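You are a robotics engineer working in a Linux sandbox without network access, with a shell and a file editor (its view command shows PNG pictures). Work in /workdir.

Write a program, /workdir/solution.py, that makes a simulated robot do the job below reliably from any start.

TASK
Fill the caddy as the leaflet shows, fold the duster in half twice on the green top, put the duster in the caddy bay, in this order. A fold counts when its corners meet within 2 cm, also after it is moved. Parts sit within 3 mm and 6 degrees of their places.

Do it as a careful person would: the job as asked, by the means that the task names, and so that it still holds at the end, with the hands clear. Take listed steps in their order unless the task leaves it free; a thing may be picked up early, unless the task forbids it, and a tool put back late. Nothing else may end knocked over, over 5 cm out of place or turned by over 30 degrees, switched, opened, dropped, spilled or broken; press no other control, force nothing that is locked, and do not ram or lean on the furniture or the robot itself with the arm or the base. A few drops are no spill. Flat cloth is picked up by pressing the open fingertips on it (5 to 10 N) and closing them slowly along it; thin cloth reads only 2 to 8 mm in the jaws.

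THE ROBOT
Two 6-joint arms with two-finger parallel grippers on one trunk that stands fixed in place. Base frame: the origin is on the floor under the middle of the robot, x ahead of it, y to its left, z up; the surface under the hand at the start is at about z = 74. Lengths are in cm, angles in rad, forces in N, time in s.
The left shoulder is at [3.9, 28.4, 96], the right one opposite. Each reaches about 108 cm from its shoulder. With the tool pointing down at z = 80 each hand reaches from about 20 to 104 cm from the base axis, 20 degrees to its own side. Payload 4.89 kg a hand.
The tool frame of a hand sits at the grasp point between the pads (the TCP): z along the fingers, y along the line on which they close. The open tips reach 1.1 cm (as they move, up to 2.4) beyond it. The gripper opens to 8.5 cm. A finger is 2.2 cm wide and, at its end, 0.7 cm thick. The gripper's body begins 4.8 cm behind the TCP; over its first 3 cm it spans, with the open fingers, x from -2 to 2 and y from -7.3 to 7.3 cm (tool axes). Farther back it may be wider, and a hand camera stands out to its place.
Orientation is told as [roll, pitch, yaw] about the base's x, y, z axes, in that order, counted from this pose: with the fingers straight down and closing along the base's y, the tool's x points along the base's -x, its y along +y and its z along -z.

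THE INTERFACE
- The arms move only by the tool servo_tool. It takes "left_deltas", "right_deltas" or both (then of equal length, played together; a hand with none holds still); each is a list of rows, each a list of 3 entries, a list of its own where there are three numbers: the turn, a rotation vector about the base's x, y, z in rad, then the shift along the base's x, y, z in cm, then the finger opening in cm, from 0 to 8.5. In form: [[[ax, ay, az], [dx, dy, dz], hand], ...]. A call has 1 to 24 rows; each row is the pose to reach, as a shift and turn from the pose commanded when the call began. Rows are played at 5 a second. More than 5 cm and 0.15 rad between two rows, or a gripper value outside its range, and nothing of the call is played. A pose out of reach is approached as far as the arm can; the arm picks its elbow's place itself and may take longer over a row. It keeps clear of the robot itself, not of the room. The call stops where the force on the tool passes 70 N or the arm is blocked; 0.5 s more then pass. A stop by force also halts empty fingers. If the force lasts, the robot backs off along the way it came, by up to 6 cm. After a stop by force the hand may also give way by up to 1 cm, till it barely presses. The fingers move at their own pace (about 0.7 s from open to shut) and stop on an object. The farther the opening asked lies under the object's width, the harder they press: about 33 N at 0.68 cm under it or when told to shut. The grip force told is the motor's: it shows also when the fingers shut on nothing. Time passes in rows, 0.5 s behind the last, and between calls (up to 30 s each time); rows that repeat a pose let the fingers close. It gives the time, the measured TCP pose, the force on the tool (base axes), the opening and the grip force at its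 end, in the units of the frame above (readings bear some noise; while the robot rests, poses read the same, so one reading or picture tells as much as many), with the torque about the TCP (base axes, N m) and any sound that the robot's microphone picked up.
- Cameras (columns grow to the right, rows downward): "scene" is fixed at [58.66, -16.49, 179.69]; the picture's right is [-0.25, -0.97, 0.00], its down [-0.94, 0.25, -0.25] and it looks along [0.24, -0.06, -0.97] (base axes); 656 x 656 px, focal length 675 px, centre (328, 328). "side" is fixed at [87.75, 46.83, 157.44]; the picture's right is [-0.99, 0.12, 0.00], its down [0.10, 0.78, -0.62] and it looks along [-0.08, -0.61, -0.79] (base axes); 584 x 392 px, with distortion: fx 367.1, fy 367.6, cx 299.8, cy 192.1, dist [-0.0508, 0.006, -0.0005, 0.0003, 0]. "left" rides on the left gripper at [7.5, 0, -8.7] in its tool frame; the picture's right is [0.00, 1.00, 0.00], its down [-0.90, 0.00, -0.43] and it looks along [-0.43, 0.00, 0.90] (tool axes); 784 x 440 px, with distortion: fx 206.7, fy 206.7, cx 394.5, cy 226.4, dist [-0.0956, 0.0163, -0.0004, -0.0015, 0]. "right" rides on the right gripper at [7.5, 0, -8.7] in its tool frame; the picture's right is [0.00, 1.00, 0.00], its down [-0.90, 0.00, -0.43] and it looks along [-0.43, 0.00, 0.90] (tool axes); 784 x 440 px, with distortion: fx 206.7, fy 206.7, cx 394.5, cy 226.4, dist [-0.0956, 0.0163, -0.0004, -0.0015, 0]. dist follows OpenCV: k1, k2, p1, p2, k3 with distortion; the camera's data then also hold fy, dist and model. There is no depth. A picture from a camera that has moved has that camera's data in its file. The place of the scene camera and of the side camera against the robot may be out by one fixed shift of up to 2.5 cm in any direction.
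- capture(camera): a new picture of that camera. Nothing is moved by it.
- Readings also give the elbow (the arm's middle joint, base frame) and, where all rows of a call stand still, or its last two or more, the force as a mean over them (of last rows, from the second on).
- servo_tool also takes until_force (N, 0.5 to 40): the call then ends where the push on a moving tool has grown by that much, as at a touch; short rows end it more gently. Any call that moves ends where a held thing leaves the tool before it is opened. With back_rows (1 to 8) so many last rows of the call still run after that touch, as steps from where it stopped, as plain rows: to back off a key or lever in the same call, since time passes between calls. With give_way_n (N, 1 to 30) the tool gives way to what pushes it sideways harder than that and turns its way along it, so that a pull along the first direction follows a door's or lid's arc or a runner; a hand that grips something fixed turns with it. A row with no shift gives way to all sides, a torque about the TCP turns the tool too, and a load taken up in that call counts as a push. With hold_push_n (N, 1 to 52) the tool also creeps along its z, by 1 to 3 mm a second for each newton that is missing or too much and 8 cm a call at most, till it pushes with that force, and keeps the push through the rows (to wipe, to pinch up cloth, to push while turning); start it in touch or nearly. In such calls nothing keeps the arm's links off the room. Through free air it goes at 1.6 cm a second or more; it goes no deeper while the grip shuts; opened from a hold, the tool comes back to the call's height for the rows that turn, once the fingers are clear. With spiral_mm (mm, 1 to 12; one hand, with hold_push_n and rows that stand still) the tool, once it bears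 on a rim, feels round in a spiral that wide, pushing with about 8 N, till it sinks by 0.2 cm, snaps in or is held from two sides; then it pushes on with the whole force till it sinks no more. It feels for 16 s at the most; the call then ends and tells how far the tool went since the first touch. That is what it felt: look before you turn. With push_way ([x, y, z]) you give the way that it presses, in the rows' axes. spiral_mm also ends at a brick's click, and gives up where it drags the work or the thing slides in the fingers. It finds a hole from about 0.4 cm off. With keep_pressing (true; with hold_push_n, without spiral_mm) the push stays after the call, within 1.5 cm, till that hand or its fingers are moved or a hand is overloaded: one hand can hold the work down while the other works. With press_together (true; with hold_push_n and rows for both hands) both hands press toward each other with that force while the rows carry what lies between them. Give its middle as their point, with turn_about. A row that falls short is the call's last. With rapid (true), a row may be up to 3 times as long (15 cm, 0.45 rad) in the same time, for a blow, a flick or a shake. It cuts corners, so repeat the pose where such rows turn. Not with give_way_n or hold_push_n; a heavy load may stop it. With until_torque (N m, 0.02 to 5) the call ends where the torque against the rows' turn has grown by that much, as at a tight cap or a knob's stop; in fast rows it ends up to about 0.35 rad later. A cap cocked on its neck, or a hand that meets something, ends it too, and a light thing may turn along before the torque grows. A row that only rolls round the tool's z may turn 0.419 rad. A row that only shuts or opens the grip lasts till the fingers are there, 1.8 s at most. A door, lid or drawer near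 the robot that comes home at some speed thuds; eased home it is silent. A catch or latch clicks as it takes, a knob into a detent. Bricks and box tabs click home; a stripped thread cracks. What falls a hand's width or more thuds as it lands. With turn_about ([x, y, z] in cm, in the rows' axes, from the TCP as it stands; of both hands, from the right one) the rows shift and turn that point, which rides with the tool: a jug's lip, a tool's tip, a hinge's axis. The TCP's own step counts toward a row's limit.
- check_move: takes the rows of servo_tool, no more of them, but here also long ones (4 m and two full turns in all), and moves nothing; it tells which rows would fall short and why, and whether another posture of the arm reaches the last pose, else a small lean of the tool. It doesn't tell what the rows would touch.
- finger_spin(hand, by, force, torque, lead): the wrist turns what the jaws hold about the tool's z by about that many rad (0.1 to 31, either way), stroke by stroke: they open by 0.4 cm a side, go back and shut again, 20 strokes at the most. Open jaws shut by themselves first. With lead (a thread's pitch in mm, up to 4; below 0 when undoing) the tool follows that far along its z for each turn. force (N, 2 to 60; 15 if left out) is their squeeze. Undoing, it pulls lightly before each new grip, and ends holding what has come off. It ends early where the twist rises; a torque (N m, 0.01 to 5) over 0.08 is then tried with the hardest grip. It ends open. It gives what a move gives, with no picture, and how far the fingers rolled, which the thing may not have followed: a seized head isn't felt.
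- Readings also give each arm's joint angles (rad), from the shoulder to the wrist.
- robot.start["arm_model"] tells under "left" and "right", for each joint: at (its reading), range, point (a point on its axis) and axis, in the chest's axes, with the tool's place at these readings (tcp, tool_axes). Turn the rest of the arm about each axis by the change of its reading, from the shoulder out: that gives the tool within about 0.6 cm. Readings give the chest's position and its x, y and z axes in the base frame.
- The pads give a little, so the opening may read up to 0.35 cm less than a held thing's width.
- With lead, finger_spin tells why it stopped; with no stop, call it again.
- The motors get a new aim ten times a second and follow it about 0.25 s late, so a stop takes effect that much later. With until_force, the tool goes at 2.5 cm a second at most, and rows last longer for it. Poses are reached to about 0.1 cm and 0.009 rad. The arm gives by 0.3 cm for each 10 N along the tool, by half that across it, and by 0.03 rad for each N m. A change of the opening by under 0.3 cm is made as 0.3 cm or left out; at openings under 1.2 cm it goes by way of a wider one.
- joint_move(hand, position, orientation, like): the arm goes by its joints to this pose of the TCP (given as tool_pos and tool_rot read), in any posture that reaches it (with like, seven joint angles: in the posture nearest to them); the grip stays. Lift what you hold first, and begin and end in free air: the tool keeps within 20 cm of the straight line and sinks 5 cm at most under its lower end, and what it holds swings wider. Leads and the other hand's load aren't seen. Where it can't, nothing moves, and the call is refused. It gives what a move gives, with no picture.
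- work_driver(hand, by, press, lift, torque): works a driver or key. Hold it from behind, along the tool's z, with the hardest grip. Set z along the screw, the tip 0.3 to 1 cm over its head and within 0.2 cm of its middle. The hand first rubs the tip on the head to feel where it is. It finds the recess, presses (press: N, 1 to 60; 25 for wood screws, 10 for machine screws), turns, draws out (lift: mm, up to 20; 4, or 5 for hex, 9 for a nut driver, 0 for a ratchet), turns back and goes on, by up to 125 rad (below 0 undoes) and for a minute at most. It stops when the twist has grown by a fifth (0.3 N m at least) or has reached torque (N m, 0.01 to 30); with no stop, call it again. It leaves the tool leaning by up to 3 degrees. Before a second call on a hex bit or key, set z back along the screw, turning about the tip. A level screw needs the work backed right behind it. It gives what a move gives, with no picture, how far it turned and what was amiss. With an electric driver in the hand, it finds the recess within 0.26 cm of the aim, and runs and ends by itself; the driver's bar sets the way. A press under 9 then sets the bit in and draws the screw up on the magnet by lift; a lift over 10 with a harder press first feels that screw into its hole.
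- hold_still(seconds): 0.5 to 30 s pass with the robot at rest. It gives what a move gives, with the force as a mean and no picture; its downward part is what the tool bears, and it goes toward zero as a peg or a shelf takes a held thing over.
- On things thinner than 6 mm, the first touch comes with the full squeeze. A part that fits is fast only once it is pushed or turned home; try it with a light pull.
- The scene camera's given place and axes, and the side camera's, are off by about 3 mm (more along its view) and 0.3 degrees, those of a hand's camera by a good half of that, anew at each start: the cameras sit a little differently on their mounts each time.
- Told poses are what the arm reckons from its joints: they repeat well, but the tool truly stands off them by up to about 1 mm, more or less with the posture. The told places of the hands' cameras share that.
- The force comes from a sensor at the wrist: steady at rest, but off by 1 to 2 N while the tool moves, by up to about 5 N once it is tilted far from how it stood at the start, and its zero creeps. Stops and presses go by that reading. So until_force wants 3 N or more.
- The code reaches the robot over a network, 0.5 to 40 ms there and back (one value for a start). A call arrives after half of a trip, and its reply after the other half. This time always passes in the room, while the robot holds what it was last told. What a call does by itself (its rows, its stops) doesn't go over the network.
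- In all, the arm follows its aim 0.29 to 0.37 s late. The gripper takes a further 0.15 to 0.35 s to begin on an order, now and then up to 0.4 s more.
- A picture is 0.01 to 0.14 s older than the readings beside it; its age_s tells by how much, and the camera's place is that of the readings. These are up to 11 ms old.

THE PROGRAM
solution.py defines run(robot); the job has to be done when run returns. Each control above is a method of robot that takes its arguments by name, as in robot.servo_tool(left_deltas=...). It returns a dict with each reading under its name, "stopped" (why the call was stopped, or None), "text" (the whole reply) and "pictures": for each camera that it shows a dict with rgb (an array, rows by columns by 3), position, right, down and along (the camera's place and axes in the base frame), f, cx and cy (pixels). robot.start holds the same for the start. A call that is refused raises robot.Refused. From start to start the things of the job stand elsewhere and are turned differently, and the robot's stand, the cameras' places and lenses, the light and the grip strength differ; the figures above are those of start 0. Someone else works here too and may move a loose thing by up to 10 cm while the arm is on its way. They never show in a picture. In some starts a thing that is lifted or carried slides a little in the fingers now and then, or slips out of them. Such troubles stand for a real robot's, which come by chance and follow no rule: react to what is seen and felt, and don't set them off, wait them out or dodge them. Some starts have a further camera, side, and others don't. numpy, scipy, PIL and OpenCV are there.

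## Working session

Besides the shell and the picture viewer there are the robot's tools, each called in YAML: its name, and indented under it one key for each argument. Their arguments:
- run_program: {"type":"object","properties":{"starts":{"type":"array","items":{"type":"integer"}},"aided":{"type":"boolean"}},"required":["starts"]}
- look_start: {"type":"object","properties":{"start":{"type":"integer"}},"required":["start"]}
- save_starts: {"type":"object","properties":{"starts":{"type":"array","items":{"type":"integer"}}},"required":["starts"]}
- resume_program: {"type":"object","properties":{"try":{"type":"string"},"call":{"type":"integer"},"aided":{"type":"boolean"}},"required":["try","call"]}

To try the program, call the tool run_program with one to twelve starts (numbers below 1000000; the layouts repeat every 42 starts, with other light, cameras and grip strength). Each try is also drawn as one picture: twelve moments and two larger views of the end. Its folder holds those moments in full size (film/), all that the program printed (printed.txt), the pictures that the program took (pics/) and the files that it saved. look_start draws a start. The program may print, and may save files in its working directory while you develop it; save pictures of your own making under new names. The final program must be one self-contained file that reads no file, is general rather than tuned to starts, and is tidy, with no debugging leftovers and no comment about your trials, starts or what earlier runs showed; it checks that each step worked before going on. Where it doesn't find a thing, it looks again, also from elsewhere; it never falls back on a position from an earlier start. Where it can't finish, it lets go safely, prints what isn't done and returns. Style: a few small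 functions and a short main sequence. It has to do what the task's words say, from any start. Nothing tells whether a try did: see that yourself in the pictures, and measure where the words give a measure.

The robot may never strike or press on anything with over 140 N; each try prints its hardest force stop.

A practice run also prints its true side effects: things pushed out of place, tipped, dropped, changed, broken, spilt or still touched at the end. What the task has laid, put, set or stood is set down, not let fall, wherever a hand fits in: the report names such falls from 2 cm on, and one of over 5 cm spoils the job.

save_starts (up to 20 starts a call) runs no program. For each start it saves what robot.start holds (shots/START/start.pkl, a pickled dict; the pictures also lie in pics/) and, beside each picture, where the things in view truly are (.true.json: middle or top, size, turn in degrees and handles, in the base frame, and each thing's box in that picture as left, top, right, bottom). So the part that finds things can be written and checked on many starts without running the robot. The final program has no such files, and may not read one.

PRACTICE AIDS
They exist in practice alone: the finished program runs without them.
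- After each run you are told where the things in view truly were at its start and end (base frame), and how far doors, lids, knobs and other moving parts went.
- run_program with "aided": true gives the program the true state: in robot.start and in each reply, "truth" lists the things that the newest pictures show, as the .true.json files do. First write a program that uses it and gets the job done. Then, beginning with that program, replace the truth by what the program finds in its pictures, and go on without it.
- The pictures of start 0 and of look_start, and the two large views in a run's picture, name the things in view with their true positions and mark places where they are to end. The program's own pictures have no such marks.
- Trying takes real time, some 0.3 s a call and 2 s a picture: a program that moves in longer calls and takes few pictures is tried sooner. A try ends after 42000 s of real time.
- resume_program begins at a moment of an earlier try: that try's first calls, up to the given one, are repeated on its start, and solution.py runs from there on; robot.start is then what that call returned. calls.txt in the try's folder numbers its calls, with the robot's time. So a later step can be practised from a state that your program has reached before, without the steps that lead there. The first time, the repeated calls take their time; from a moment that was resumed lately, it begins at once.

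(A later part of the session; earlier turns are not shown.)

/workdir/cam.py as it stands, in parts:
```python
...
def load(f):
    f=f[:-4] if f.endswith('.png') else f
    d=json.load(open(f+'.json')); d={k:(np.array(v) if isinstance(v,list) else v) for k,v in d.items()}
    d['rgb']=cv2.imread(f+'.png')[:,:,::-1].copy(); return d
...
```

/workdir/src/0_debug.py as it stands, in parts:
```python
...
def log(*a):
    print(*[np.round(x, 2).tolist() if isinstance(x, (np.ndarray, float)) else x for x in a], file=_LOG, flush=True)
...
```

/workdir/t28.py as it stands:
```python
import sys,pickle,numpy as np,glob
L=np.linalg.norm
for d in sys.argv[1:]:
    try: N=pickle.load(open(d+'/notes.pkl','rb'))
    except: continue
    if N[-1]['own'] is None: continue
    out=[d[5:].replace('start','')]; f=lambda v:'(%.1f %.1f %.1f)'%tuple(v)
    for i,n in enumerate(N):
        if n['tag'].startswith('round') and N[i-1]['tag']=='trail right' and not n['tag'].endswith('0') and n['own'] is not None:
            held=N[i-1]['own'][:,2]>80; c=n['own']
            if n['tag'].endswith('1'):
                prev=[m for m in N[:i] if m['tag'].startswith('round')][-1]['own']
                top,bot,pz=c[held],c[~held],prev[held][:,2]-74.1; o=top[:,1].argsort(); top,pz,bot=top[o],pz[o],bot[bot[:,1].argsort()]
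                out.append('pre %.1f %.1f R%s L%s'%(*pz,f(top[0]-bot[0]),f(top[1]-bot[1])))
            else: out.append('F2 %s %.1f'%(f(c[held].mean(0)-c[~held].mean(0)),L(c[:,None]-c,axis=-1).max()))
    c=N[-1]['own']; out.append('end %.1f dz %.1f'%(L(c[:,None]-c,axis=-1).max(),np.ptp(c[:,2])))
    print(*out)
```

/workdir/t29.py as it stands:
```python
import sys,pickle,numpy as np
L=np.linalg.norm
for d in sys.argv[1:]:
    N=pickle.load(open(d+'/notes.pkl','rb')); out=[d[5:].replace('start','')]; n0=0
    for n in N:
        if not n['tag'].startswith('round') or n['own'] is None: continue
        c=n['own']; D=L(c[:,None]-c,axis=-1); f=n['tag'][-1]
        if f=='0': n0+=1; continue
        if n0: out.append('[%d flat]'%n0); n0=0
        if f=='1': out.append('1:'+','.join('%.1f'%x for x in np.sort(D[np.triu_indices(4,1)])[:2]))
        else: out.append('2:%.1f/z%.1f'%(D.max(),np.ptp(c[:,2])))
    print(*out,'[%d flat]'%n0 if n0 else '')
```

run_program:
  starts: [23,14,9,16,17,1,25,28]
  aided: true

```text
start 23: the program ran to its end; ended at 2194 s after 1008 calls; force stops 0; side effects: none; picture: runs/061_start23/film.png
truly, at the start (base frame, cm): caddy middle [82.9, -63.6, 75.1], turned -74.0 degrees; cyan ink pot middle [97.7, -6.3, 76.1], turned 170.0 degrees; magenta ink pot middle [95.2, -37.7, 76.1], turned -138.0 degrees; yellow ink pot middle [87.0, -30.1, 76.1], turned -88.0 degrees; black ink pot middle [93.6, -31.5, 76.1], turned -120.0 degrees; stand magnifier middle [85.9, -5.7, 76.4], turned 4.0 degrees; dropper bottle middle [78.7, -28.9, 77.5], turned -78.0 degrees; small dabber middle [88.4, -44.7, 76.6], turned -38.0 degrees; round proof stamp middle [76.8, -14.7, 76.5], turned 30.0 degrees; marking crayon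 middle [83.1, -24.6, 76.3], turned -57.0 degrees; duster middle [80.5, 10.4, 76.3], its own corners [[83.7, 12.3, 74.1], [85.7, 2.7, 76.7], [81.3, 15.6, 77.2], [83.3, 21.9, 74.2]], 21% lying open; green top top [97.0, -20.0, 74.0], turned -90.0 degrees; caddy bay top [88.8, -61.9, 74.8], turned -74.0 degrees
truly, at the end (base frame, cm): caddy middle [83.4, -63.2, 75.1], turned -74.0 degrees; cyan ink pot middle [74.3, -57.7, 76.9], turned 116.0 degrees; magenta ink pot middle [75.8, -62.7, 76.9], turned -154.0 degrees; yellow ink pot middle [77.2, -67.6, 76.9], turned -122.0 degrees; black ink pot middle [78.6, -72.7, 76.9], turned -151.0 degrees; stand magnifier middle [68.2, -58.9, 77.2], turned -39.0 degrees; dropper bottle middle [69.5, -63.4, 78.3], turned -123.0 degrees; small dabber middle [70.5, -67.1, 77.4], turned -82.0 degrees; round proof stamp middle [72.7, -75.0, 77.3], turned -16.0 degrees; marking crayon middle [71.5, -70.6, 77.1], turned -140.0 degrees; duster middle [87.1, -59.6, 75.2], its own corners [[78.7, -55.0, 76.7], [79.1, -55.4, 76.2], [78.2, -55.6, 75.1], [78.4, -55.3, 74.9]], 27% lying open; green top top [97.0, -20.0, 74.0], turned -90.0 degrees; caddy bay top [89.2, -61.6, 74.8], turned -74.0 degrees

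start 14: the program ran to its end; ended at 771 s after 391 calls; force stops 0; side effects: none; picture: runs/061_start14/film.png
truly, at the start (base frame, cm): caddy middle [73.9, -58.4, 75.1], turned 172.0 degrees; cyan ink pot middle [79.6, -6.1, 76.1], turned -69.0 degrees; magenta ink pot middle [86.7, -10.9, 76.1], turned -175.0 degrees; yellow ink pot middle [81.1, -22.3, 76.1], turned 20.0 degrees; black ink pot middle [65.3, -26.4, 76.1], turned -126.0 degrees; stand magnifier middle [91.5, -25.1, 76.4], turned -91.0 degrees; dropper bottle middle [99.0, -31.0, 77.5], turned -132.0 degrees; small dabber middle [68.5, -20.2, 76.6], turned -60.0 degrees; round proof stamp middle [96.3, -6.1, 76.5], turned 162.0 degrees; marking crayon middle [86.9, -27.6, 76.3], turned 157.0 degrees; duster middle [71.3, 14.4, 75.8], its own corners [[75.1, 13.5, 74.1], [79.3, 8.6, 77.2], [69.4, 20.7, 75.5], [68.2, 22.4, 74.1]], 26% lying open; green top top [92.0, -20.0, 74.0], turned -90.0 degrees; caddy bay top [73.0, -64.5, 74.8], turned 172.0 degrees
truly, at the end (base frame, cm): caddy middle [73.4, -58.6, 75.1], turned 172.0 degrees; cyan ink pot middle [82.3, -52.6, 76.9], turned -133.0 degrees; magenta ink pot middle [77.1, -51.8, 76.9], turned 123.0 degrees; yellow ink pot middle [72.0, -51.1, 76.9], turned -38.0 degrees; black ink pot middle [66.8, -50.3, 76.9], turned -170.0 degrees; stand magnifier middle [83.6, -46.5, 77.2], turned -67.0 degrees; dropper bottle middle [78.9, -45.8, 78.3], turned -120.0 degrees; small dabber middle [75.1, -45.2, 77.4], turned -81.0 degrees; round proof stamp middle [67.2, -44.0, 77.3], turned 134.0 degrees; marking crayon middle [71.5, -44.6, 77.1], turned 160.0 degrees; duster middle [71.6, -63.5, 75.2], its own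 corners [[66.3, -56.5, 75.7], [66.3, -55.9, 75.2], [65.8, -55.6, 75.1], [65.8, -55.5, 74.9]], 27% lying open; green top top [92.0, -20.0, 74.0], turned -90.0 degrees; caddy bay top [72.5, -64.6, 74.8], turned 172.0 degrees

start 9: the program ran to its end; ended at 918 s after 466 calls; force stops 0; side effects: none; picture: runs/061_start9/film.png
truly, at the start (base frame, cm): caddy middle [81.2, -39.1, 75.1], turned -171.0 degrees; cyan ink pot middle [101.9, -8.6, 76.1], turned 118.0 degrees; magenta ink pot middle [82.4, -9.5, 76.1], turned 2.0 degrees; yellow ink pot middle [64.0, -1.4, 76.1], turned 179.0 degrees; black ink pot middle [80.3, 10.3, 76.1], turned -120.0 degrees; stand magnifier middle [70.0, -10.4, 76.4], turned 23.0 degrees; dropper bottle middle [79.1, 2.4, 77.5], turned -103.0 degrees; small dabber middle [91.4, -1.2, 76.6], turned 110.0 degrees; round proof stamp middle [88.5, -14.0, 76.5], turned -24.0 degrees; marking crayon middle [83.3, -1.4, 76.3], turned 63.0 degrees; duster middle [86.6, 32.4, 76.4], its own corners [[89.0, 32.7, 74.4], [94.9, 28.4, 74.6], [78.5, 32.2, 74.1], [86.8, 43.0, 74.1]], 24% lying open; green top top [97.0, 0.0, 74.0], turned -90.0 degrees; caddy bay top [82.1, -45.2, 74.8], turned -171.0 degrees
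truly, at the end (base frame, cm): caddy middle [81.2, -39.2, 75.1], turned -171.0 degrees; cyan ink pot middle [87.7, -30.8, 76.9], turned 75.0 degrees; magenta ink pot middle [82.7, -31.7, 76.9], turned -40.0 degrees; yellow ink pot middle [77.5, -32.5, 76.9], turned 126.0 degrees; black ink pot middle [72.4, -33.3, 76.9], turned -166.0 degrees; stand magnifier middle [87.3, -24.5, 77.2], turned 50.0 degrees; dropper bottle middle [82.6, -25.4, 78.3], turned -97.0 degrees; small dabber middle [78.8, -26.0, 77.4], turned 95.0 degrees; round proof stamp middle [70.9, -27.2, 77.3], turned -33.0 degrees; marking crayon middle [75.3, -26.5, 77.1], turned 62.0 degrees; duster middle [81.9, -44.4, 75.2], its own corners [[73.7, -39.0, 74.9], [73.6, -39.1, 75.1], [74.5, -38.7, 75.2], [74.9, -38.9, 75.5]], 27% lying open; green top top [97.0, 0.0, 74.0], turned -90.0 degrees; caddy bay top [82.2, -45.2, 74.8], turned -171.0 degrees

start 16: the program ran to its end; ended at 807 s after 428 calls; force stops 0; side effects: none; picture: runs/061_start16/film.png
truly, at the start (base frame, cm): caddy middle [71.7, -33.1, 75.1], turned -100.0 degrees; cyan ink pot middle [74.2, -3.4, 76.1], turned -85.0 degrees; magenta ink pot middle [90.2, 17.5, 76.1], turned 112.0 degrees; yellow ink pot middle [82.0, -1.6, 76.1], turned -110.0 degrees; black ink pot middle [58.9, -4.9, 76.1], turned 137.0 degrees; stand magnifier middle [81.7, -12.5, 76.4], turned -124.0 degrees; dropper bottle middle [94.0, -12.0, 77.5], turned -120.0 degrees; small dabber middle [79.6, 6.8, 76.6], turned 33.0 degrees; round proof stamp middle [65.9, -7.9, 76.5], turned -111.0 degrees; marking crayon middle [71.6, -8.9, 76.3], turned -43.0 degrees; duster middle [68.1, 34.7, 76.5], its own corners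 [[70.4, 34.8, 74.4], [76.7, 29.4, 75.1], [58.4, 35.9, 74.1], [66.7, 44.0, 74.2]], 24% lying open; green top top [87.0, 0.0, 74.0], turned -90.0 degrees; caddy bay top [77.7, -34.1, 74.8], turned -100.0 degrees
truly, at the end (base frame, cm): caddy middle [72.2, -33.5, 75.1], turned -100.0 degrees; cyan ink pot middle [66.3, -24.7, 76.9], turned -76.0 degrees; magenta ink pot middle [65.5, -29.7, 76.9], turned 112.0 degrees; yellow ink pot middle [64.7, -34.9, 76.9], turned -89.0 degrees; black ink pot middle [63.8, -39.9, 76.9], turned 54.0 degrees; stand magnifier middle [60.3, -23.1, 77.2], turned -129.0 degrees; dropper bottle middle [59.5, -27.7, 78.3], turned -31.0 degrees; small dabber middle [58.8, -31.6, 77.4], turned 75.0 degrees; round proof stamp middle [57.6, -39.6, 77.3], turned -142.0 degrees; marking crayon middle [58.3, -35.1, 77.1], turned 29.0 degrees; duster middle [77.1, -35.1, 75.2], its own corners [[69.5, -40.3, 75.5], [69.5, -40.4, 75.2], [69.4, -41.0, 75.1], [69.2, -41.0, 74.9]], 27% lying open; green top top [87.0, 0.0, 74.0], turned -90.0 degrees; caddy bay top [78.2, -34.5, 74.8], turned -100.0 degrees

start 17: the program ran to its end; ended at 956 s after 490 calls; force stops 0; side effects: none; picture: runs/061_start17/film.png
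truly, at the start (base frame, cm): caddy middle [78.4, -48.5, 75.1], turned 107.0 degrees; cyan ink pot middle [93.6, -26.0, 76.1], turned 17.0 degrees; magenta ink pot middle [100.2, -6.2, 76.1], turned -96.0 degrees; yellow ink pot middle [64.2, -17.9, 76.1], turned -12.0 degrees; black ink pot middle [70.6, -13.5, 76.1], turned -15.0 degrees; stand magnifier middle [73.9, -26.6, 76.4], turned 133.0 degrees; dropper bottle middle [81.2, -12.5, 77.5], turned 2.0 degrees; small dabber middle [103.3, 4.5, 76.6], turned 168.0 degrees; round proof stamp middle [88.0, -14.6, 76.5], turned -127.0 degrees; marking crayon middle [93.3, -17.0, 76.3], turned 168.0 degrees; duster middle [79.3, 26.6, 76.4], its own corners [[82.2, 25.2, 74.1], [86.0, 20.3, 76.9], [78.4, 32.5, 77.8], [82.2, 38.7, 74.1]], 22% lying open; green top top [92.0, -10.0, 74.0], turned -90.0 degrees; caddy bay top [72.6, -50.3, 74.8], turned 107.0 degrees
truly, at the end (base frame, cm): caddy middle [78.4, -48.5, 75.1], turned 107.0 degrees; cyan ink pot middle [87.6, -53.7, 76.9], turned -8.0 degrees; magenta ink pot middle [86.0, -48.8, 76.9], turned -138.0 degrees; yellow ink pot middle [84.5, -43.8, 76.9], turned -44.0 degrees; black ink pot middle [83.0, -38.9, 76.9], turned -50.0 degrees; stand magnifier middle [93.7, -52.3, 77.2], turned 96.0 degrees; dropper bottle middle [92.3, -47.7, 78.3], turned -62.0 degrees; small dabber middle [91.2, -44.1, 77.4], turned 71.0 degrees; round proof stamp middle [88.8, -36.5, 77.3], turned -164.0 degrees; marking crayon middle [90.1, -40.8, 77.1], turned 103.0 degrees; duster middle [71.8, -49.8, 75.2], its own corners [[63.0, -45.3, 74.9], [63.0, -45.2, 75.2], [63.6, -44.7, 75.3], [64.0, -45.0, 75.4]], 27% lying open; green top top [92.0, -10.0, 74.0],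 turned -90.0 degrees; caddy bay top [72.6, -50.3, 74.8], turned 107.0 degrees

start 1: the program ran to its end; ended at 486 s after 313 calls; force stops 0; side effects: none; picture: runs/061_start1/film.png
truly, at the start (base frame, cm): caddy middle [77.3, -58.5, 75.1], turned -105.0 degrees; cyan ink pot middle [76.0, -20.4, 76.1], turned 5.0 degrees; magenta ink pot middle [91.1, -30.9, 76.1], turned 132.0 degrees; yellow ink pot middle [65.0, -35.5, 76.1], turned -85.0 degrees; black ink pot middle [88.5, -8.8, 76.1], turned -84.0 degrees; stand magnifier middle [92.8, -3.0, 76.4], turned 179.0 degrees; dropper bottle middle [70.5, -23.2, 77.5], turned -55.0 degrees; small dabber middle [91.1, 4.1, 76.6], turned 126.0 degrees; round proof stamp middle [78.1, -4.5, 76.5], turned -13.0 degrees; marking crayon middle [88.6, -14.1, 76.3], turned -115.0 degrees; duster middle [79.6, 20.6, 76.2], its own corners [[83.0, 21.3, 74.1], [88.9, 18.4, 76.4], [72.6, 24.9, 78.8], [77.0, 28.1, 74.1]], 20% lying open; green top top [92.0, -15.0, 74.0], turned -90.0 degrees; caddy bay top [83.2, -60.0, 74.8], turned -105.0 degrees
truly, at the end (base frame, cm): caddy middle [77.3, -58.4, 75.1], turned -105.0 degrees; cyan ink pot middle [72.3, -49.0, 76.9], turned 26.0 degrees; magenta ink pot middle [71.0, -54.0, 76.9], turned 71.0 degrees; yellow ink pot middle [69.7, -59.0, 76.9], turned -147.0 degrees; black ink pot middle [68.4, -64.1, 76.9], turned 178.0 degrees; stand magnifier middle [66.4, -47.0, 77.2], turned 85.0 degrees; dropper bottle middle [65.2, -51.5, 78.3], turned 176.0 degrees; small dabber middle [88.7, 8.4, 75.0], turned -89.0 degrees; round proof stamp middle [78.1, -4.5, 76.5], turned -13.0 degrees; marking crayon middle [88.6, -14.1, 76.3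], turned -115.0 degrees; duster middle [79.6, 20.6, 76.2], its own corners [[83.0, 21.3, 74.1], [88.9, 18.4, 76.4], [72.6, 24.9, 78.8], [77.0, 28.1, 74.1]], 20% lying open; green top top [92.0, -15.0, 74.0], turned -90.0 degrees; caddy bay top [83.2, -60.0, 74.8], turned -105.0 degrees
Stopped: the dabber is not in its hole. Not done: fill the caddy; fold the duster twice and put it in the bay; check that the parts still sit in their holes

start 25: the program ran to its end; ended at 745 s after 391 calls; force stops 0; side effects: none; picture: runs/061_start25/film.png
truly, at the start (base frame, cm): caddy middle [75.5, -52.2, 75.1], turned -91.0 degrees; cyan ink pot middle [90.0, -31.2, 76.1], turned 76.0 degrees; magenta ink pot middle [83.8, -36.2, 76.1], turned 136.0 degrees; yellow ink pot middle [65.7, -22.5, 76.1], turned -71.0 degrees; black ink pot middle [85.5, -15.8, 76.1], turned 26.0 degrees; stand magnifier middle [63.4, -33.9, 76.4], turned 145.0 degrees; dropper bottle middle [99.7, -43.6, 77.5], turned 23.0 degrees; small dabber middle [74.8, -32.9, 76.6], turned -88.0 degrees; round proof stamp middle [89.6, 5.8, 76.5], turned -116.0 degrees; marking crayon middle [93.5, -6.2, 76.3], turned 146.0 degrees; duster middle [71.8, 12.1, 75.9], its own corners [[74.8, 11.9, 74.1], [80.6, 10.6, 75.4], [67.5, 18.9, 75.4], [67.5, 23.2, 74.1]], 20% lying open; green top top [92.0, -20.0, 74.0], turned -90.0 degrees; caddy bay top [81.6, -52.3, 74.8], turned -91.0 degrees
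truly, at the end (base frame, cm): caddy middle [75.5, -52.2, 75.1], turned -91.0 degrees; cyan ink pot middle [68.4, -44.2, 76.9], turned 114.0 degrees; magenta ink pot middle [68.3, -49.3, 76.9], turned 83.0 degrees; yellow ink pot middle [68.3, -54.5, 76.9], turned -131.0 degrees; black ink pot middle [68.2, -59.8, 76.9], turned -36.0 degrees; stand magnifier middle [62.3, -43.5, 77.2], turned 135.0 degrees; dropper bottle middle [62.1, -48.3, 78.3], turned -79.0 degrees; small dabber middle [62.0, -52.2, 77.4], turned -172.0 degrees; round proof stamp middle [61.9, -60.2, 77.3], turned 171.0 degrees; marking crayon middle [61.9, -55.8, 77.1], turned 40.0 degrees; duster middle [81.2, -51.2, 75.2], its own corners [[75.3, -44.2, 75.3], [75.0, -44.2, 75.1], [74.3, -44.4, 75.1], [74.3, -44.2, 74.9]], 27% lying open; green top top [92.0, -20.0, 74.0], turned -90.0 degrees; caddy bay top [81.6, -52.3, 74.8], turned -91.0 degrees

start 28: the program ran to its end; ended at 989 s after 492 calls; force stops 0; side effects: none; picture: runs/061_start28/film.png
truly, at the start (base frame, cm): caddy middle [77.8, -53.4, 75.1], turned -160.0 degrees; cyan ink pot middle [80.3, -6.5, 76.1], turned 76.0 degrees; magenta ink pot middle [65.9, -20.9, 76.1], turned -142.0 degrees; yellow ink pot middle [66.4, -10.6, 76.1], turned 30.0 degrees; black ink pot middle [62.1, -26.9, 76.1], turned -85.0 degrees; stand magnifier middle [90.5, -22.0, 76.4], turned -52.0 degrees; dropper bottle middle [96.3, -28.9, 77.5], turned 111.0 degrees; small dabber middle [95.7, 4.1, 76.6], turned -5.0 degrees; round proof stamp middle [79.1, -27.2, 76.5], turned 113.0 degrees; marking crayon middle [84.9, -15.8, 76.3], turned 40.0 degrees; duster middle [64.5, 18.1, 76.3], its own corners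 [[68.1, 21.7, 74.1], [72.8, 14.5, 76.1], [58.4, 23.2, 74.1], [64.8, 29.7, 74.1]], 21% lying open; green top top [87.0, -15.0, 74.0], turned -90.0 degrees; caddy bay top [79.9, -59.2, 74.8], turned -160.0 degrees
truly, at the end (base frame, cm): caddy middle [78.2, -53.6, 75.1], turned -161.0 degrees; cyan ink pot middle [83.3, -44.3, 76.9], turned 43.0 degrees; magenta ink pot middle [78.4, -46.0, 76.9], turned -169.0 degrees; yellow ink pot middle [73.5, -47.7, 76.9], turned -9.0 degrees; black ink pot middle [68.6, -49.3, 76.9], turned -100.0 degrees; stand magnifier middle [81.7, -38.2, 77.2], turned -4.0 degrees; dropper bottle middle [77.2, -39.8, 78.3], turned 148.0 degrees; small dabber middle [73.5, -41.0, 77.4], turned 14.0 degrees; round proof stamp middle [65.8, -43.5, 77.3], turned 109.0 degrees; marking crayon middle [70.1, -42.0, 77.1], turned 60.0 degrees; duster middle [79.2, -58.6, 75.2], its own corners [[70.2, -54.2, 75.2], [70.8, -54.5, 75.3], [71.4, -54.3, 75.7], [70.2, -54.3, 74.9]], 27% lying open; green top top [87.0, -15.0, 74.0], turned -90.0 degrees; caddy bay top [80.2, -59.4, 74.8], turned -161.0 degrees
```

```bash
cd /workdir; python t29.py runs/061_*; python t28.py runs/061_* | sed -E 's/pre [0-9.-]+ [0-9.-]+ //g'; cat runs/061_*/printed.txt | head
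```

```text
061_14 R(1.7 0.8 2.0) L(0.9 0.1 0.5) F2 (0.3 -0.4 0.5) 1.2 end 1.4 dz 0.8
061_16 R(0.0 -0.2 0.5) L(0.5 0.3 0.1) F2 (0.4 -0.1 0.4) 0.7 end 1.0 dz 0.6
061_17 R(0.6 0.3 0.2) L(1.2 0.5 0.3) F2 (0.7 0.4 0.3) 1.1 end 1.2 dz 0.5
061_23 R(-0.2 0.4 -0.1) L(1.1 0.3 -0.2) F2 (2.2 5.7 0.4) 6.3 R(0.1 -0.1 0.3) L(3.1 -0.7 0.3) R(28.5 2.3 -0.8) L(28.9 1.0 -1.4) F2 (0.5 -0.4 1.5) 1.8 end 1.8 dz 1.8
061_25 R(0.0 0.3 0.2) L(0.5 0.5 0.1) F2 (0.7 0.2 0.2) 1.0 end 1.1 dz 0.4
061_28 R(0.1 0.3 0.3) L(0.7 0.0 0.2) F2 (0.4 -0.3 0.5) 1.1 end 1.4 dz 0.8
061_9 R(0.3 0.3 0.5) L(0.7 0.5 0.2) F2 (0.9 0.3 0.3) 1.3 end 1.4 dz 0.6
Stopped: the dabber is not in its hole. Not done: fill the caddy; fold the duster twice and put it in the bay; check that the parts still sit in their holesTraceback (most recent call last):
  File "/workdir/t29.py", line 4, in <module>
    N=pickle.load(open(d+'/notes.pkl','rb')); out=[d[5:].replace('start','')]; n0=0
                  ~~~~^^^^^^^^^^^^^^^^^^^^^
FileNotFoundError: [Errno 2] No such file or directory: 'runs/061_start1/notes.pkl'
```

```bash
cd /workdir && python t29.py runs/061_start{9,14,16,17,23,25,28}; grep -n -A60 "dabber" runs/061_start1/log.txt | cut -c1-170 | sed 's/, /,/g' | head -44; cat src/3_fill.py
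```

```text
061_9 [6 flat] 1:0.7,0.9 1:0.6,0.9 2:1.3/z0.6 2:1.4/z0.6 2:1.4/z0.6 2:1.4/z0.6 
061_14 [2 flat] 1:1.0,2.7 1:1.0,1.4 2:1.2/z0.9 2:1.2/z0.9 2:1.3/z0.8 2:1.4/z0.8 
061_16 [2 flat] 1:0.5,0.6 1:0.4,0.6 2:0.7/z0.6 2:0.7/z0.6 2:1.0/z0.6 2:1.0/z0.6 
061_17 [3 flat] 1:0.7,1.3 1:0.7,1.3 2:1.1/z0.5 2:1.1/z0.5 2:1.2/z0.5 2:1.2/z0.5 
061_23 [13 flat] 1:0.5,1.2 1:0.6,1.1 2:6.3/z0.5 [6 flat] 1:0.3,3.2 1:0.2,4.0 1:0.4,1.7 1:0.4,0.4 2:1.8/z1.7 2:1.7/z1.7 2:2.1/z1.9 2:1.8/z1.8 
061_25 [2 flat] 1:0.4,0.7 1:0.4,0.7 2:1.0/z0.4 2:1.1/z0.4 2:1.1/z0.4 2:1.1/z0.4 
061_28 [3 flat] 1:0.4,0.7 1:0.4,0.7 2:1.1/z0.8 2:1.1/z0.8 2:1.4/z0.8 2:1.4/z0.8 
8:  fit! 13 dabber far 0.55 [91.07,4.34,74.0] True err [-0.03,0.24,0.0] 0
9-  fit 13 crayon far 0.73 [88.5,-13.77,74.0] True err [-0.1,0.33,0.0] 0
10-  fit 13 stamp far 0.81 [78.21,-4.57,74.0] True err [0.11,-0.07,0.0] 0
11- 55.3
12-  fit 17 cyan ink pot far 0.77 [76.12,-20.17,74.0] True err [0.12,0.23,0.0] 0
13-  fit 19 cyan ink pot near 0.87 [75.99,-20.36,74.0] True err [-0.01,0.04,0.0] 0
14-  fit 22 cyan ink pot near 0.62 [72.39,-49.11,74.8] True err [0.09,-0.11,-0.0] 0
15-  fit 24 magenta ink pot near 0.93 [91.16,-30.87,74.0] True err [0.06,0.03,0.0] 0
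16-  fit 27 magenta ink pot near 0.67 [71.07,-54.04,74.8] True err [0.07,-0.04,-0.0] 0
17-  fit 29 yellow ink pot near 0.91 [65.1,-35.44,74.0] True err [0.1,0.06,0.0] 0
18-  fit 32 yellow ink pot near 0.62 [69.71,-59.08,74.8] True err [0.01,-0.08,-0.0] 0
19-  fit 34 black ink pot near 0.9 [88.51,-8.79,74.0] True err [0.01,0.01,0.0] 0
20-   stopped in row 10 (right hand): the held thing left the tool; the comm
21-  fit 36 black ink pot near 0.89 [80.36,-33.46,74.0] True err [-0.04,0.14,0.0] 0
22-  fit 38 black ink pot near 0.91 [80.4,-33.54,74.0] True err [-0.0,0.06,0.0] 0
23-   grip 2.53
24-  fit 40 black ink pot near 0.91 [79.59,-39.26,74.0] True err [0.09,0.04,0.0] 0
25-  fit 42 black ink pot near 0.92 [79.46,-39.25,74.0] True err [-0.04,0.05,0.0] 0
26-  fit 45 black ink pot near 0.56 [68.43,-64.07,74.8] True err [0.03,0.03,-0.0] 0
27-  fit 47 magnifier near 0.87 [92.83,-2.96,74.0] True err [0.03,0.04,0.0] 0
28-   stopped in row 3 (right hand): the held thing left the tool; the comma
29-  fit! 49 magnifier near 1.01 [83.16,-2.9,76.34] [0.24,0.96,-0.11] err [-0.07,-0.09,0.07] 90
30-  fit! 51 magnifier near 0.98 [83.09,-2.79,76.43] [0.3,0.95,-0.1] err [0.0,-0.01,0.19] 90
31-   right pick 1.06 [84.01,0.15,74.99,1.27,0.0,0.0] 0.0 4.0 aside [63.1,4.0,74.7,-0.52,0.0,-0.0]
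32-   stopped in row 3 (right hand): the held thing left the tool; the comma
33-  fit! 53 magnifier near 0.9 [77.62,10.06,76.35] [0.93,-0.33,-0.12] err [-0.03,0.06,0.07] 90
34-  fit! 55 magnifier near 0.96 [77.64,10.14,76.49] [0.93,-0.36,-0.1] err [-0.03,0.08,0.25] 90
35-   right pick -0.69 [80.68,8.97,75.24,-0.37,0.16,-0.06] 0.17 4.0 aside [63.25,3.91,74.89,-0.52,0.15,-0.09]
36-  fit! 57 magnifier near 0.93 [60.46,5.45,76.26] [0.85,-0.51,-0.1] err [0.11,0.03,0.02] 90
37-   right pick 0.7 [62.45,4.26,75.54,-0.54,-0.75,0.45] -0.87 4.0 aside [63.67,4.31,76.51,0.5,0.62,0.33]
38-  fit 59 magnifier near 0.74 [63.4,4.18,74.0] True err [0.1,0.08,0.0] 0
39-  fit 62 magnifier near 0.69 [66.42,-47.04,74.8] True err [0.02,-0.04,0.0] 0
40-  fit 64 dropper bottle near 1.09 [70.6,-23.13,74.0] True err [0.1,0.07,0.0] 0
41-  fit 67 dropper bottle near 1.04 [65.26,-51.61,74.8] True err [0.06,-0.11,0.0] 0
42:  fit! 69 dabber near 0.7 [90.13,6.18,74.97] [-0.47,0.87,-0.13] err [0.2,0.04,-0.38] 95
43:  fit! 71 dabber near 0.68 [90.42,6.13,74.47] [-0.55,0.83,0.08] err [0.29,-0.1,-0.33] 95
44:  fit! 73 dabber near 0.69 [90.45,6.16,74.44] [-0.56,0.82,0.1] err [0.29,-0.11,-0.3] 95
45:  fit! 75 dabber near 0.68 [90.49,6.15,74.35] [-0.56,0.82,0.1] err [0.33,-0.12,-0.39] 95
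46:  fit! 77 dabber near 0.69 [90.48,6.14,74.37] [-0.56,0.83,0.1] err [0.33,-0.11,-0.38] 95
47:  fit! 79 dabber near 0.69 [90.48,6.18,74.39] [-0.56,0.82,0.08] err [0.32,-0.08,-0.39] 95
48:  fit! 81 dabber near 0.69 [90.43,6.16,74.4] [-0.56,0.82,0.09] err [0.28,-0.1,-0.36] 95
49:  fit! 83 dabber near 0.69 [90.47,6.17,74.42] [-0.56,0.82,0.08] err [0.31,-0.08,-0.36] 95
50:  fit! 85 dabber near 0.7 [90.02,6.14,75.21] [-0.41,0.88,-0.23] err [0.25,0.04,-0.39] 95
51:  fit! 87 dabber near 0.68 [90.45,6.18,74.39] [-0.56,0.82,0.1] err [0.28,-0.09,-0.33] 95

class Bench:
    """What has been seen of the workplace."""
    front = caddy = lane = duster = None

    def __init__(self):
        self.spots = {}

    def hole(self, part):
        return on_caddy(self.caddy, part.hole)

    def see_caddy(self, views):
        caddy = find_caddy(views, self.caddy)
        self.caddy = self.caddy if caddy is None else caddy
        return caddy is not None

    def see_part(self, views, part, near=None):
        """Seeks a part on the top within the arms' reach, or within a push or a fall from `near`."""
        def may_be_at(place):
            if any(self.is_seated(other) and length(place - self.hole(other)) < 2 for other in PARTS if other != part):
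                return False
            if near is not None:
                return length(place - near[:2]) < 13
            return -2 < place[0] - self.front < 52 and place[1] > self.caddy[1] - 22 and length(place - self.duster) > 8
        self.spots[part] = find_part(views, part, self.caddy, may_be_at)

    def is_seated(self, part):
        spot = self.spots.get(part)
        return spot is not None and spot.foot[2] == TOP + FLOOR and spot.axis is UP

    def posts(self, without):
        """The other parts, the duster and the caddy's walls as upright cylinders: x, y, radius, top."""
        rows = [(*spot.foot[:2], part.bands[0][1], spot.foot[2] + tall(part)) if stands(spot) else
                (*middle(part, spot)[:2], tall(part) / 2, spot.foot[2] + part.bands[0][1])
                for part, spot in self.spots.items() if spot is not None and part != without]
        walls = [(*xy, 0.4, TOP + RIM) for xy in on_caddy(self.caddy, CADDY_WALLS)]
        return np.array(rows + [(*self.duster, 10, TOP + 3)] + walls)

    def free_place(self, part):
        """A place on the top that both hands reach, as far as may be from everything else."""
        places = np.array([(self.front + dx, y) for dx in range(7, 21, 2) for y in range(-16, 10, 2)])
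        posts = self.posts(part)
        from_parts = (length(places[:, None] - posts[:, :2]) - posts[:, 2]).min(1)
        return places[np.argmax(np.minimum(from_parts, off_caddy(self.caddy, places)))]


def survey(arms, shift):
    """Views of the whole top."""
    views = []
    for hand, stations in (('left', [14]), ('right', [-8, -30, -52])):
        arms.park_other(hand)
        views += [arms.look(hand, pose([74 + shift, y + shift], 28, np.pi / 2)) for y in stations]
    return views


def get_bearings(arms, bench):
    """Finds the caddy, sets the right camera true by it, and measures the front edge; then finds the rest."""
    for shift in (0, 6, -6):
        views = survey(arms, shift)
        roughly = find_caddy(views)
        if roughly is not None:
            block = on_caddy(roughly, (0, -9))
            close = [arms.look('right', pose(block, 12, heading('right', block) + turn)) for turn in (1.3, 0, -1.3)]
            if bench.see_caddy(close):
                break
    else:
        raise Stuck('the caddy was not found')
    arms.mounting['right'] = mounting_error(close, bench.caddy)
    bench.lane = max(2, on_caddy(bench.caddy, CADDY_CORNERS)[:, 1].max() + 24)
    bench.front = front_edge(arms.look('right', pose([front_edge(views[1]) + 8, -4], 14)))
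    log('bearings', front_edge(views[1]), bench.front, bench.caddy, arms.mounting['right'] * [1, 1, 1, 57, 57, 57])
    bench.duster = np.array([bench.front + 20, bench.caddy[1] + 70])
    see_duster(arms, bench)
    for part in PARTS:
        bench.see_part(views, part)


def look_closely(arms, bench, hand, place):
    """Two views of a place, from its left and its right."""
    arms.park_other(hand)
    way, farthest = heading(hand, place), [bench.front + 42, np.inf]
    stations = [pose(np.minimum(place[:2] + turned([3, side], way), farthest), 12, way) for side in (7, -7)]
    stations.sort(key=lambda q: length(q[:2] - arms.at(hand)[:2]))
    if arms.at(hand)[2] > TOP + 20:
        arms.move({hand: moved(stations[0], dz=8)})
    return [arms.look(hand, q) for q in stations]


# ---------------------------------------------------------------- filling the caddy

LEANS = np.radians([0, 10, 20, 30, 40, 50])
Grasp = namedtuple('Grasp', 'room pose lean width')


def clearance(q, gap, posts):
    """The least distance from a hand, taken as a set of balls, to the posts."""
    balls = [(0, 0, -7.5, 3.2), (0, 0, -14, 4.5), (7.5, 0, -9.5, 2.5)]
    for side in (-1, 1):
        balls += [(x, side * (gap / 2 + 0.35), z, 0.5) for x in (-0.7, 0.7) for z in (1.9, 0.8, -0.3, -1.4)]
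        balls += [(0, side * (gap / 2 + 1.2), -2.4, 1.4), (0, side * (gap / 2 + 1.8), -4.8, 1.8)]
    balls = np.array(balls)
    tcp, axes = tool_of(q)
    centres = (tcp + balls[:, :3] @ axes.T)[:, None]
    beside, above = length(centres[..., :2] - posts[:, :2]) - posts[:, 2], centres[..., 2] - posts[:, 3]
    return np.min(np.hypot(np.maximum(beside, 0), np.maximum(above, 0)) - balls[:, 3:])


def best_grasp(hand, xy, height, lean, width, posts, yaws=None, spare=1.6):
    """The roll with most room for a hand whose pads are at `xy` and whose fingertips' lowest edge is at `height`."""
    ahead = heading(hand, xy)
    grasps = [Grasp(-np.inf, None, lean, width)]
    for yaw in ahead + (np.radians(range(-100, 101, 5)) if yaws is None else wrap(np.array(yaws) - ahead)):
        q = pose(xy + np.sin(lean) * toward(yaw), height + 1.1 * abs(np.sin(lean)), yaw, lean * toward(yaw))
        if in_reach(hand, q) and in_reach(hand, moved(q, dz=8)):
            room = min(clearance(q, width + spare, posts), 1.2) - 0.15 * abs(yaw - ahead) - 0.4 * abs(lean)
            grasps.append(Grasp(room, q, lean, width))
    return max(grasps, key=room_of)


def room_of(grasp):
    return grasp.room


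def take_part(arms, hand, grasp):
    """Grips a part and lifts it clear of the others."""
    q = grasp.pose
    arms.move({hand: np.r_[q[:2], TOP + 11, q[3:]]}, grip=min(8.5, grasp.width + 1.6))
    if not arms.move({hand: q}, step=1.0, until_force=8):
        arms.lift(hand, 0.3)
    if arms.at(hand)[2] > q[2] + 1.5:
        log('   blocked', arms.at(hand) - q)
        return False
    arms.set_grip([hand], grasp.width - 0.7, 4)
    log('   grip', arms.opening(hand)) if abs(arms.opening(hand) - grasp.width) > 0.2 else None
    return arms.opening(hand) > grasp.width - 0.5 and arms.lift(hand, 8.5)


def lower_part(arms, hand, q):
    """Lowers the held part till it touches; tells whether it came down to the pose."""
    if arms.move({hand: moved(q, dz=2.8)}, step=3, settle=1):
        arms.move({hand: moved(q, dz=-1.2)}, step=0.3, until_force=10)
    return arms.at(hand)[2] < q[2] + 0.7


def over_hole(bench, part, lean):
    return best_grasp('right', bench.hole(part), FLOOR + part.grip, lean, part.width, bench.posts(part), spare=0.9)


def insert(arms, bench, part, lean):
    """Carries the held part to its hole, sights the caddy once more and sets the part in."""
    for _ in range(3):
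        q, hole = over_hole(bench, part, lean).pose, bench.hole(part)
        if q is None or not arms.move({'right': moved(q, dz=8)}, step=3.5, settle=2):
            return
        if bench.see_caddy([arms.look('right')]) and length(bench.hole(part) - hole) < 1.5:
            break
    q = moved(q, *(bench.hole(part) - hole))
    if not lower_part(arms, 'right', q) and arms.opening('right') > part.width - 0.5:
        arms.set_grip(['right'], part.width - 0.7, hold_push_n=12, spiral_mm=4, **DOWNWARD)
        log('   spiral', (arms.at('right') - q)[:3])


def plan_standing(bench, hand, part):
    """The grasp of a standing part and, unless it can go straight to its hole, the one that sets it in the open."""
    spot, posts, free = bench.spots[part], bench.posts(part), bench.free_place(part)
    place = middle(part, spot)[:2]
    picks = [best_grasp(hand, place, spot.foot[2] - TOP + part.grip, lean, part.width, posts) for lean in LEANS]
    pick = max((pick._replace(room=min(pick.room, over_hole(bench, part, pick.lean).room)) for pick in picks),
               key=room_of)
    upright = spot.axis is UP or off_caddy(bench.caddy, place) > 0
    if hand == 'right' and upright and (pick.room > -0.4 or length(place - free) < 3):
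        return pick, None
    pick = max(picks, key=room_of)
    return pick, best_grasp(hand, free, part.grip, pick.lean, part.width, posts)


def plan_fallen(bench, hand, part):
    """Grasps that stand a fallen part up by a quarter turn of the hand, or first lay it where there is room."""
    spot, posts, free = bench.spots[part], bench.posts(part), bench.free_place(part)
    centre, radius, along = middle(part, spot), part.bands[0][1], angle_of(spot.axis)
    held, low = spot.foot + (part.grip + 1) * spot.axis, max(0.2, radius - 1.3)

    def upending(xy, yaw):
        return best_grasp(hand, xy, low, -0.87, part.width, posts, [yaw])
    if on_its_head(spot):
        return (best_grasp(hand, centre[:2], low, -0.87, part.width, posts),
                best_grasp(hand, free, low, 0.7, part.width, posts))
    if upending(held[:2], along).room > -0.5 and centre[2] < TOP + radius + 0.6 and abs(spot.axis[2]) < 0.35:
        return upending(held[:2], along), best_grasp(hand, free, part.grip - 0.3, 0.7, part.width, posts)
    height = max(low, centre[2] - TOP - 1.2)
    pick = max((best_grasp(hand, held[:2], height, lean, part.width, posts, [along, along + np.pi])
                for lean in LEANS[:4]), key=room_of)
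    by_ends = best_grasp(hand, centre[:2], height, 0, tall(part), posts, [along - np.pi / 2, along + np.pi / 2])
    if pick.room < min(-0.1, by_ends.room) and abs(spot.axis[2]) < 0.35:
        pick = by_ends
    if pick.pose is None:
        return pick, None
    ways = [way for way in angle_of(CIRCLE) if all(upending(free, way + slack).room > -0.2 for slack in (-0.3, 0.3))]
    return pick, best_grasp(hand, free, low, pick.lean, pick.width, posts, pick.pose[3] - along + np.array(ways))


def advance(arms, bench, hand, part):
    """Takes a part to its hole, or to a place and attitude from which it can go there."""
    pick, aside = (plan_standing if stands(bench.spots[part]) else plan_fallen)(bench, hand, part)
    log('  ', hand, 'pick', *pick, 'aside', aside.pose) if aside is not None else None
    if pick.pose is None or (aside and aside.pose is None):
        return
    if take_part(arms, hand, pick):
        if aside is None:
            insert(arms, bench, part, pick.lean)
        elif arms.move({hand: moved(aside.pose, dz=10)}, step=3.5):
            lower_part(arms, hand, aside.pose)
    bench.spots[part] = Spot(np.r_[arms.at(hand)[:2], TOP + RIM], UP)
    arms.set_grip([hand], min(8.5, max(pick.width + 0.9, arms.grip[hand])))
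    arms.withdraw([hand])


def seat(arms, bench, part):
    """Works on a part till it is seen to sit in its hole."""
    for attempt in range(20):
        if bench.spots[part] is None:
            bench.see_part(survey(arms, attempt % 3 * 4 - 4), part)
            continue
        place = middle(part, bench.spots[part])
        far = {hand: length(place[:2] - BASES[hand][:2]) for hand in HANDS}
        hand = 'right' if far['right'] < max(far['left'], 98) else 'left'
        views = look_closely(arms, bench, hand, place)
        if length(place[:2] - bench.caddy[:2]) < 20:
            bench.see_caddy(views)
        bench.see_part(views, part, place)
        if bench.is_seated(part):
            return
        if bench.spots[part] is not None and length(middle(part, bench.spots[part]) - place) < 4:
            advance(arms, bench, hand, part)
    raise Stuck(f'the {part.name} is not in its hole')


def fill_caddy(arms, bench):
    for part in PARTS:
        seat(arms, bench, part)
```

```bash
cd /workdir && python - <<'E'
import pickle
for k in range(46,70):
    d=pickle.load(open('runs/061_start1/k%03d.pkl'%k,'rb'))
    t=[t for t in d['truth'] if t['name']=='small dabber']
    if t: print(k,t[0]['centre'],t[0]['tilt'],end=' | ')
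E
echo; grep -v "^  fit" runs/061_start23/log.txt | awk '/folds 1/{p=1} p' | cut -c1-130 | sed 's/, /,/g;s/ t None//' | grep -v "tips\|trail right" | sed -n '1,13p'; echo ...; grep -v "^  fit" runs/061_start23/log.txt | tail -62 | cut -c1-130 | sed 's/, /,/g;s/ t None//' | grep -v "tips\|trail right" | awk '/folds 1/{p=1} p'
```

```text
46 [91.1, 4.1, 76.6] 0 | 47 [91.1, 4.1, 76.6] 0 | 48 [88.7, 8.4, 75.0] 95 | 49 [88.7, 8.4, 75.0] 95 | 50 [88.7, 8.4, 75.0] 95 | 51 [88.7, 8.4, 75.0] 95 | 52 [88.7, 8.4, 75.0] 95 | 53 [88.7, 8.4, 75.0] 95 | 54 [88.7, 8.4, 75.0] 95 | 55 [88.7, 8.4, 75.0] 95 | 56 [88.7, 8.4, 75.0] 95 | 57 [88.7, 8.4, 75.0] 95 | 58 [88.7, 8.4, 75.0] 95 | 59 [88.7, 8.4, 75.0] 95 | 60 [88.7, 8.4, 75.0] 95 | 61 [88.7, 8.4, 75.0] 95 | 62 [88.7, 8.4, 75.0] 95 | 63 [88.7, 8.4, 75.0] 95 | 64 [88.7, 8.4, 75.0] 95 | 65 [88.7, 8.4, 75.0] 95 | 66 [88.7, 8.4, 75.0] 95 | 67 [88.7, 8.4, 75.0] 95 | 68 [88.7, 8.4, 75.0] 95 | 69 [88.7, 8.4, 75.0] 95 | 
round 13 folds 1 k 82 [[68.3,-12.9,74.8],[68.5,-13.3,74.9],[67.1,15.6,74.9],[68.2,15.9,74.7]] 0.52
   rectangle [75.0,1.26] 1.61 [29.14,14.36] 0.41
round 14 folds 1 k 83 [[68.2,-13.0,74.7],[68.5,-13.5,74.7],[67.0,15.7,74.7],[68.1,15.9,74.6]] 0.52
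   rectangle [74.97,1.24] 1.61 [29.14,14.36] 0.42
   rectangle [79.63,2.05] 0.02 [29.12,14.24] 0.68
   slid [65.07,1.73] 0.02 14.24 True
   scooped 0.28 0.24
trail left k 85 [[78.7,9.2,85.3],[78.5,9.0,85.7],[67.0,7.9,74.3],[67.1,7.4,74.2]] 0.31
round 15 folds 2 k 87 [[68.4,9.4,74.6],[68.0,9.2,74.5],[66.1,3.7,74.2],[65.9,3.6,74.1]] 0.3
   rectangle [72.2,-1.56] -1.82 [17.81,14.76] 2.81
round 16 folds 0 k 88 [[68.4,9.4,74.6],[68.0,9.2,74.5],[66.1,3.7,74.2],[65.9,3.6,74.1]] 0.3
   slid [64.9,2.01] -0.01 14.16 False
   scooped 0.4
...
round 22 folds 1 k 106 [[67.8,17.0,74.1],[70.9,16.3,74.4],[68.0,-12.4,74.4],[67.9,-12.3,74.1]] 0.51
   rectangle [75.29,2.12] 1.57 [29.03,14.21] 0.34
round 23 folds 1 k 107 [[65.9,18.5,74.1],[69.6,16.9,74.3],[67.6,-10.7,74.3],[67.5,-10.6,74.1]] 0.51
   rectangle [74.11,4.26] 1.63 [29.19,14.27] 0.39
   stopped in row 3 (left hand): the held thing left the tool; the comman
   rectangle [79.68,2.05] 0.02 [29.05,14.29] 0.43
   slid [65.16,1.75] 0.02 14.29 True
   stopped in row 3 (left hand): the held thing left the tool; the comman
   scooped 0.28 0.24
trail left k 109 [[68.4,9.2,76.5],[69.1,7.7,75.5],[78.7,9.3,85.7],[78.6,9.4,85.5]] 0.3
trail left k 111 [[68.4,9.2,76.6],[69.0,7.8,75.5],[78.6,9.3,85.7],[78.5,9.4,85.5]] 0.3
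round 24 folds 1 k 114 [[71.6,8.2,76.6],[72.2,6.9,75.6],[100.7,9.2,74.8],[100.5,9.2,75.2]] 0.52
   rectangle [86.21,1.74] 0.03 [29.06,14.34] 0.36
round 25 folds 1 k 115 [[71.2,8.6,75.1],[71.5,8.4,74.9],[100.9,9.4,74.7],[100.7,9.4,75.0]] 0.52
   rectangle [86.32,1.86] 0.04 [29.15,14.37] 0.34
   stopped in row 3 (left hand): the held thing left the tool; the comman
   scooped 0.36 0.28
trail left k 116 [[78.6,9.1,85.8],[78.5,8.9,85.5],[67.6,9.8,74.2],[67.9,10.0,74.1]] 0.3
round 26 folds 2 k 118 [[67.8,9.7,75.8],[67.9,9.5,75.5],[67.2,9.9,74.2],[67.4,10.1,74.1]] 0.27
   rectangle [74.35,2.36] -1.62 [14.53,14.44] 0.27
round 27 folds 2 k 119 [[67.4,10.2,75.8],[67.5,9.8,75.4],[66.8,10.2,74.2],[67.1,10.4,74.1]] 0.27
   rectangle [74.01,2.67] -1.62 [14.48,14.44] 0.27
   rectangle [75.13,1.88] -0.8 [14.51,14.47] 0.31
   slid [64.88,2.01] -0.01 0 True
   scooped 0.44
round 28 folds 2 k 121 [[80.4,-55.9,76.8],[80.7,-56.2,76.4],[79.4,-56.0,75.2],[79.6,-55.8,74.9]] 0.28
   rectangle [88.51,-60.31] -1.24 [14.89,14.71] 0.31
round 29 folds 2 k 122 [[78.7,-55.0,76.7],[79.1,-55.4,76.2],[78.2,-55.6,75.1],[78.4,-55.3,74.9]] 0.27
   rectangle [87.28,-59.62] -1.24 [15.21,14.72] 0.43
DONE 2146.1
   caddy? [83.48,-63.11,-1.3] 0.3 27309.0
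 2188.6
```

```bash
cd /workdir && python - <<'E'
import glob,re,numpy as np,collections
L=np.linalg.norm; rows=[]; drag=[]
for f in sorted(glob.glob('runs/0[3-6]*/log.txt')):
    if int(f[5:8])<37: continue
    sc=tr=None
    for l in open(f):
        if 'scooped' in l and len(l.split())==3: sc=[float(x) for x in l.split()[1:]]; tr=None
        m=re.search(r'(\[\[.*\]\])',l)
        if l.startswith('trail') and m: tr=np.array(eval(m.group(1))); side=l[6]
        if l.startswith('round') and m:
            c=np.array(eval(m.group(1)))
            if tr is not None and sc and side=='r' and ' folds 0' not in l:
                held=tr[:,2]>80
                if held.sum()==2:
                    top,bot=c[held],c[~held]; top,bot=top[(-top[:,1]).argsort()],bot[(-bot[:,1]).argsort()]
                    if 'folds 1' in l: rows+=[(sc[i],L(top[i]-bot[i])) for i in (0,1)]
                    if f[5:8]=='061': drag.append((l.split()[3],round(c[~held,0].mean()-tr[~held,0].mean(),1),round(c[held,0].mean()-tr[~held,0].mean(),1)))
            sc=tr=None
d=collections.defaultdict(list)
for o,e in rows: d[o].append(round(float(e),1))
for o in sorted(d): print(o,len(d[o]),sorted(d[o])[::-1][:8])
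print([(a,float(b),float(c)) for a,b,c in sorted(drag)])
E
```

```text
0.15 3 [0.9, 0.7, 0.6]
0.16 12 [1.2, 0.8, 0.8, 0.5, 0.4, 0.3, 0.3, 0.3]
0.17 4 [2.2, 0.7, 0.7, 0.2]
0.18 2 [1.0, 0.4]
0.19 15 [1.5, 1.3, 1.1, 1.1, 0.9, 0.7, 0.6, 0.6]
0.2 33 [2.8, 0.9, 0.8, 0.7, 0.6, 0.6, 0.6, 0.6]
0.21 8 [1.3, 0.7, 0.6, 0.5, 0.4, 0.4, 0.3, 0.3]
0.22 1 [0.2]
0.23 4 [2.1, 1.3, 1.0, 0.9]
0.24 3 [28.4, 0.5, 0.2]
0.25 1 [0.2]
0.28 2 [29.2, 3.2]
0.29 1 [2.7]
0.3 1 [0.7]
[('1', -0.5, -0.1), ('1', -0.5, 1.1), ('1', -0.4, 0.9), ('1', -0.3, 0.2), ('1', -0.2, 0.1), ('1', -0.2, 0.1), ('1', -0.1, 0.4), ('1', -0.1, 0.8), ('1', 3.2, 31.9), ('2', -1.0, 1.2), ('2', -0.8, -0.1), ('2', -0.4, -0.0), ('2', -0.4, 0.1), ('2', -0.4, 0.5), ('2', -0.2, 0.0), ('2', -0.1, 0.2), ('2', 0.0, 0.7)]
```

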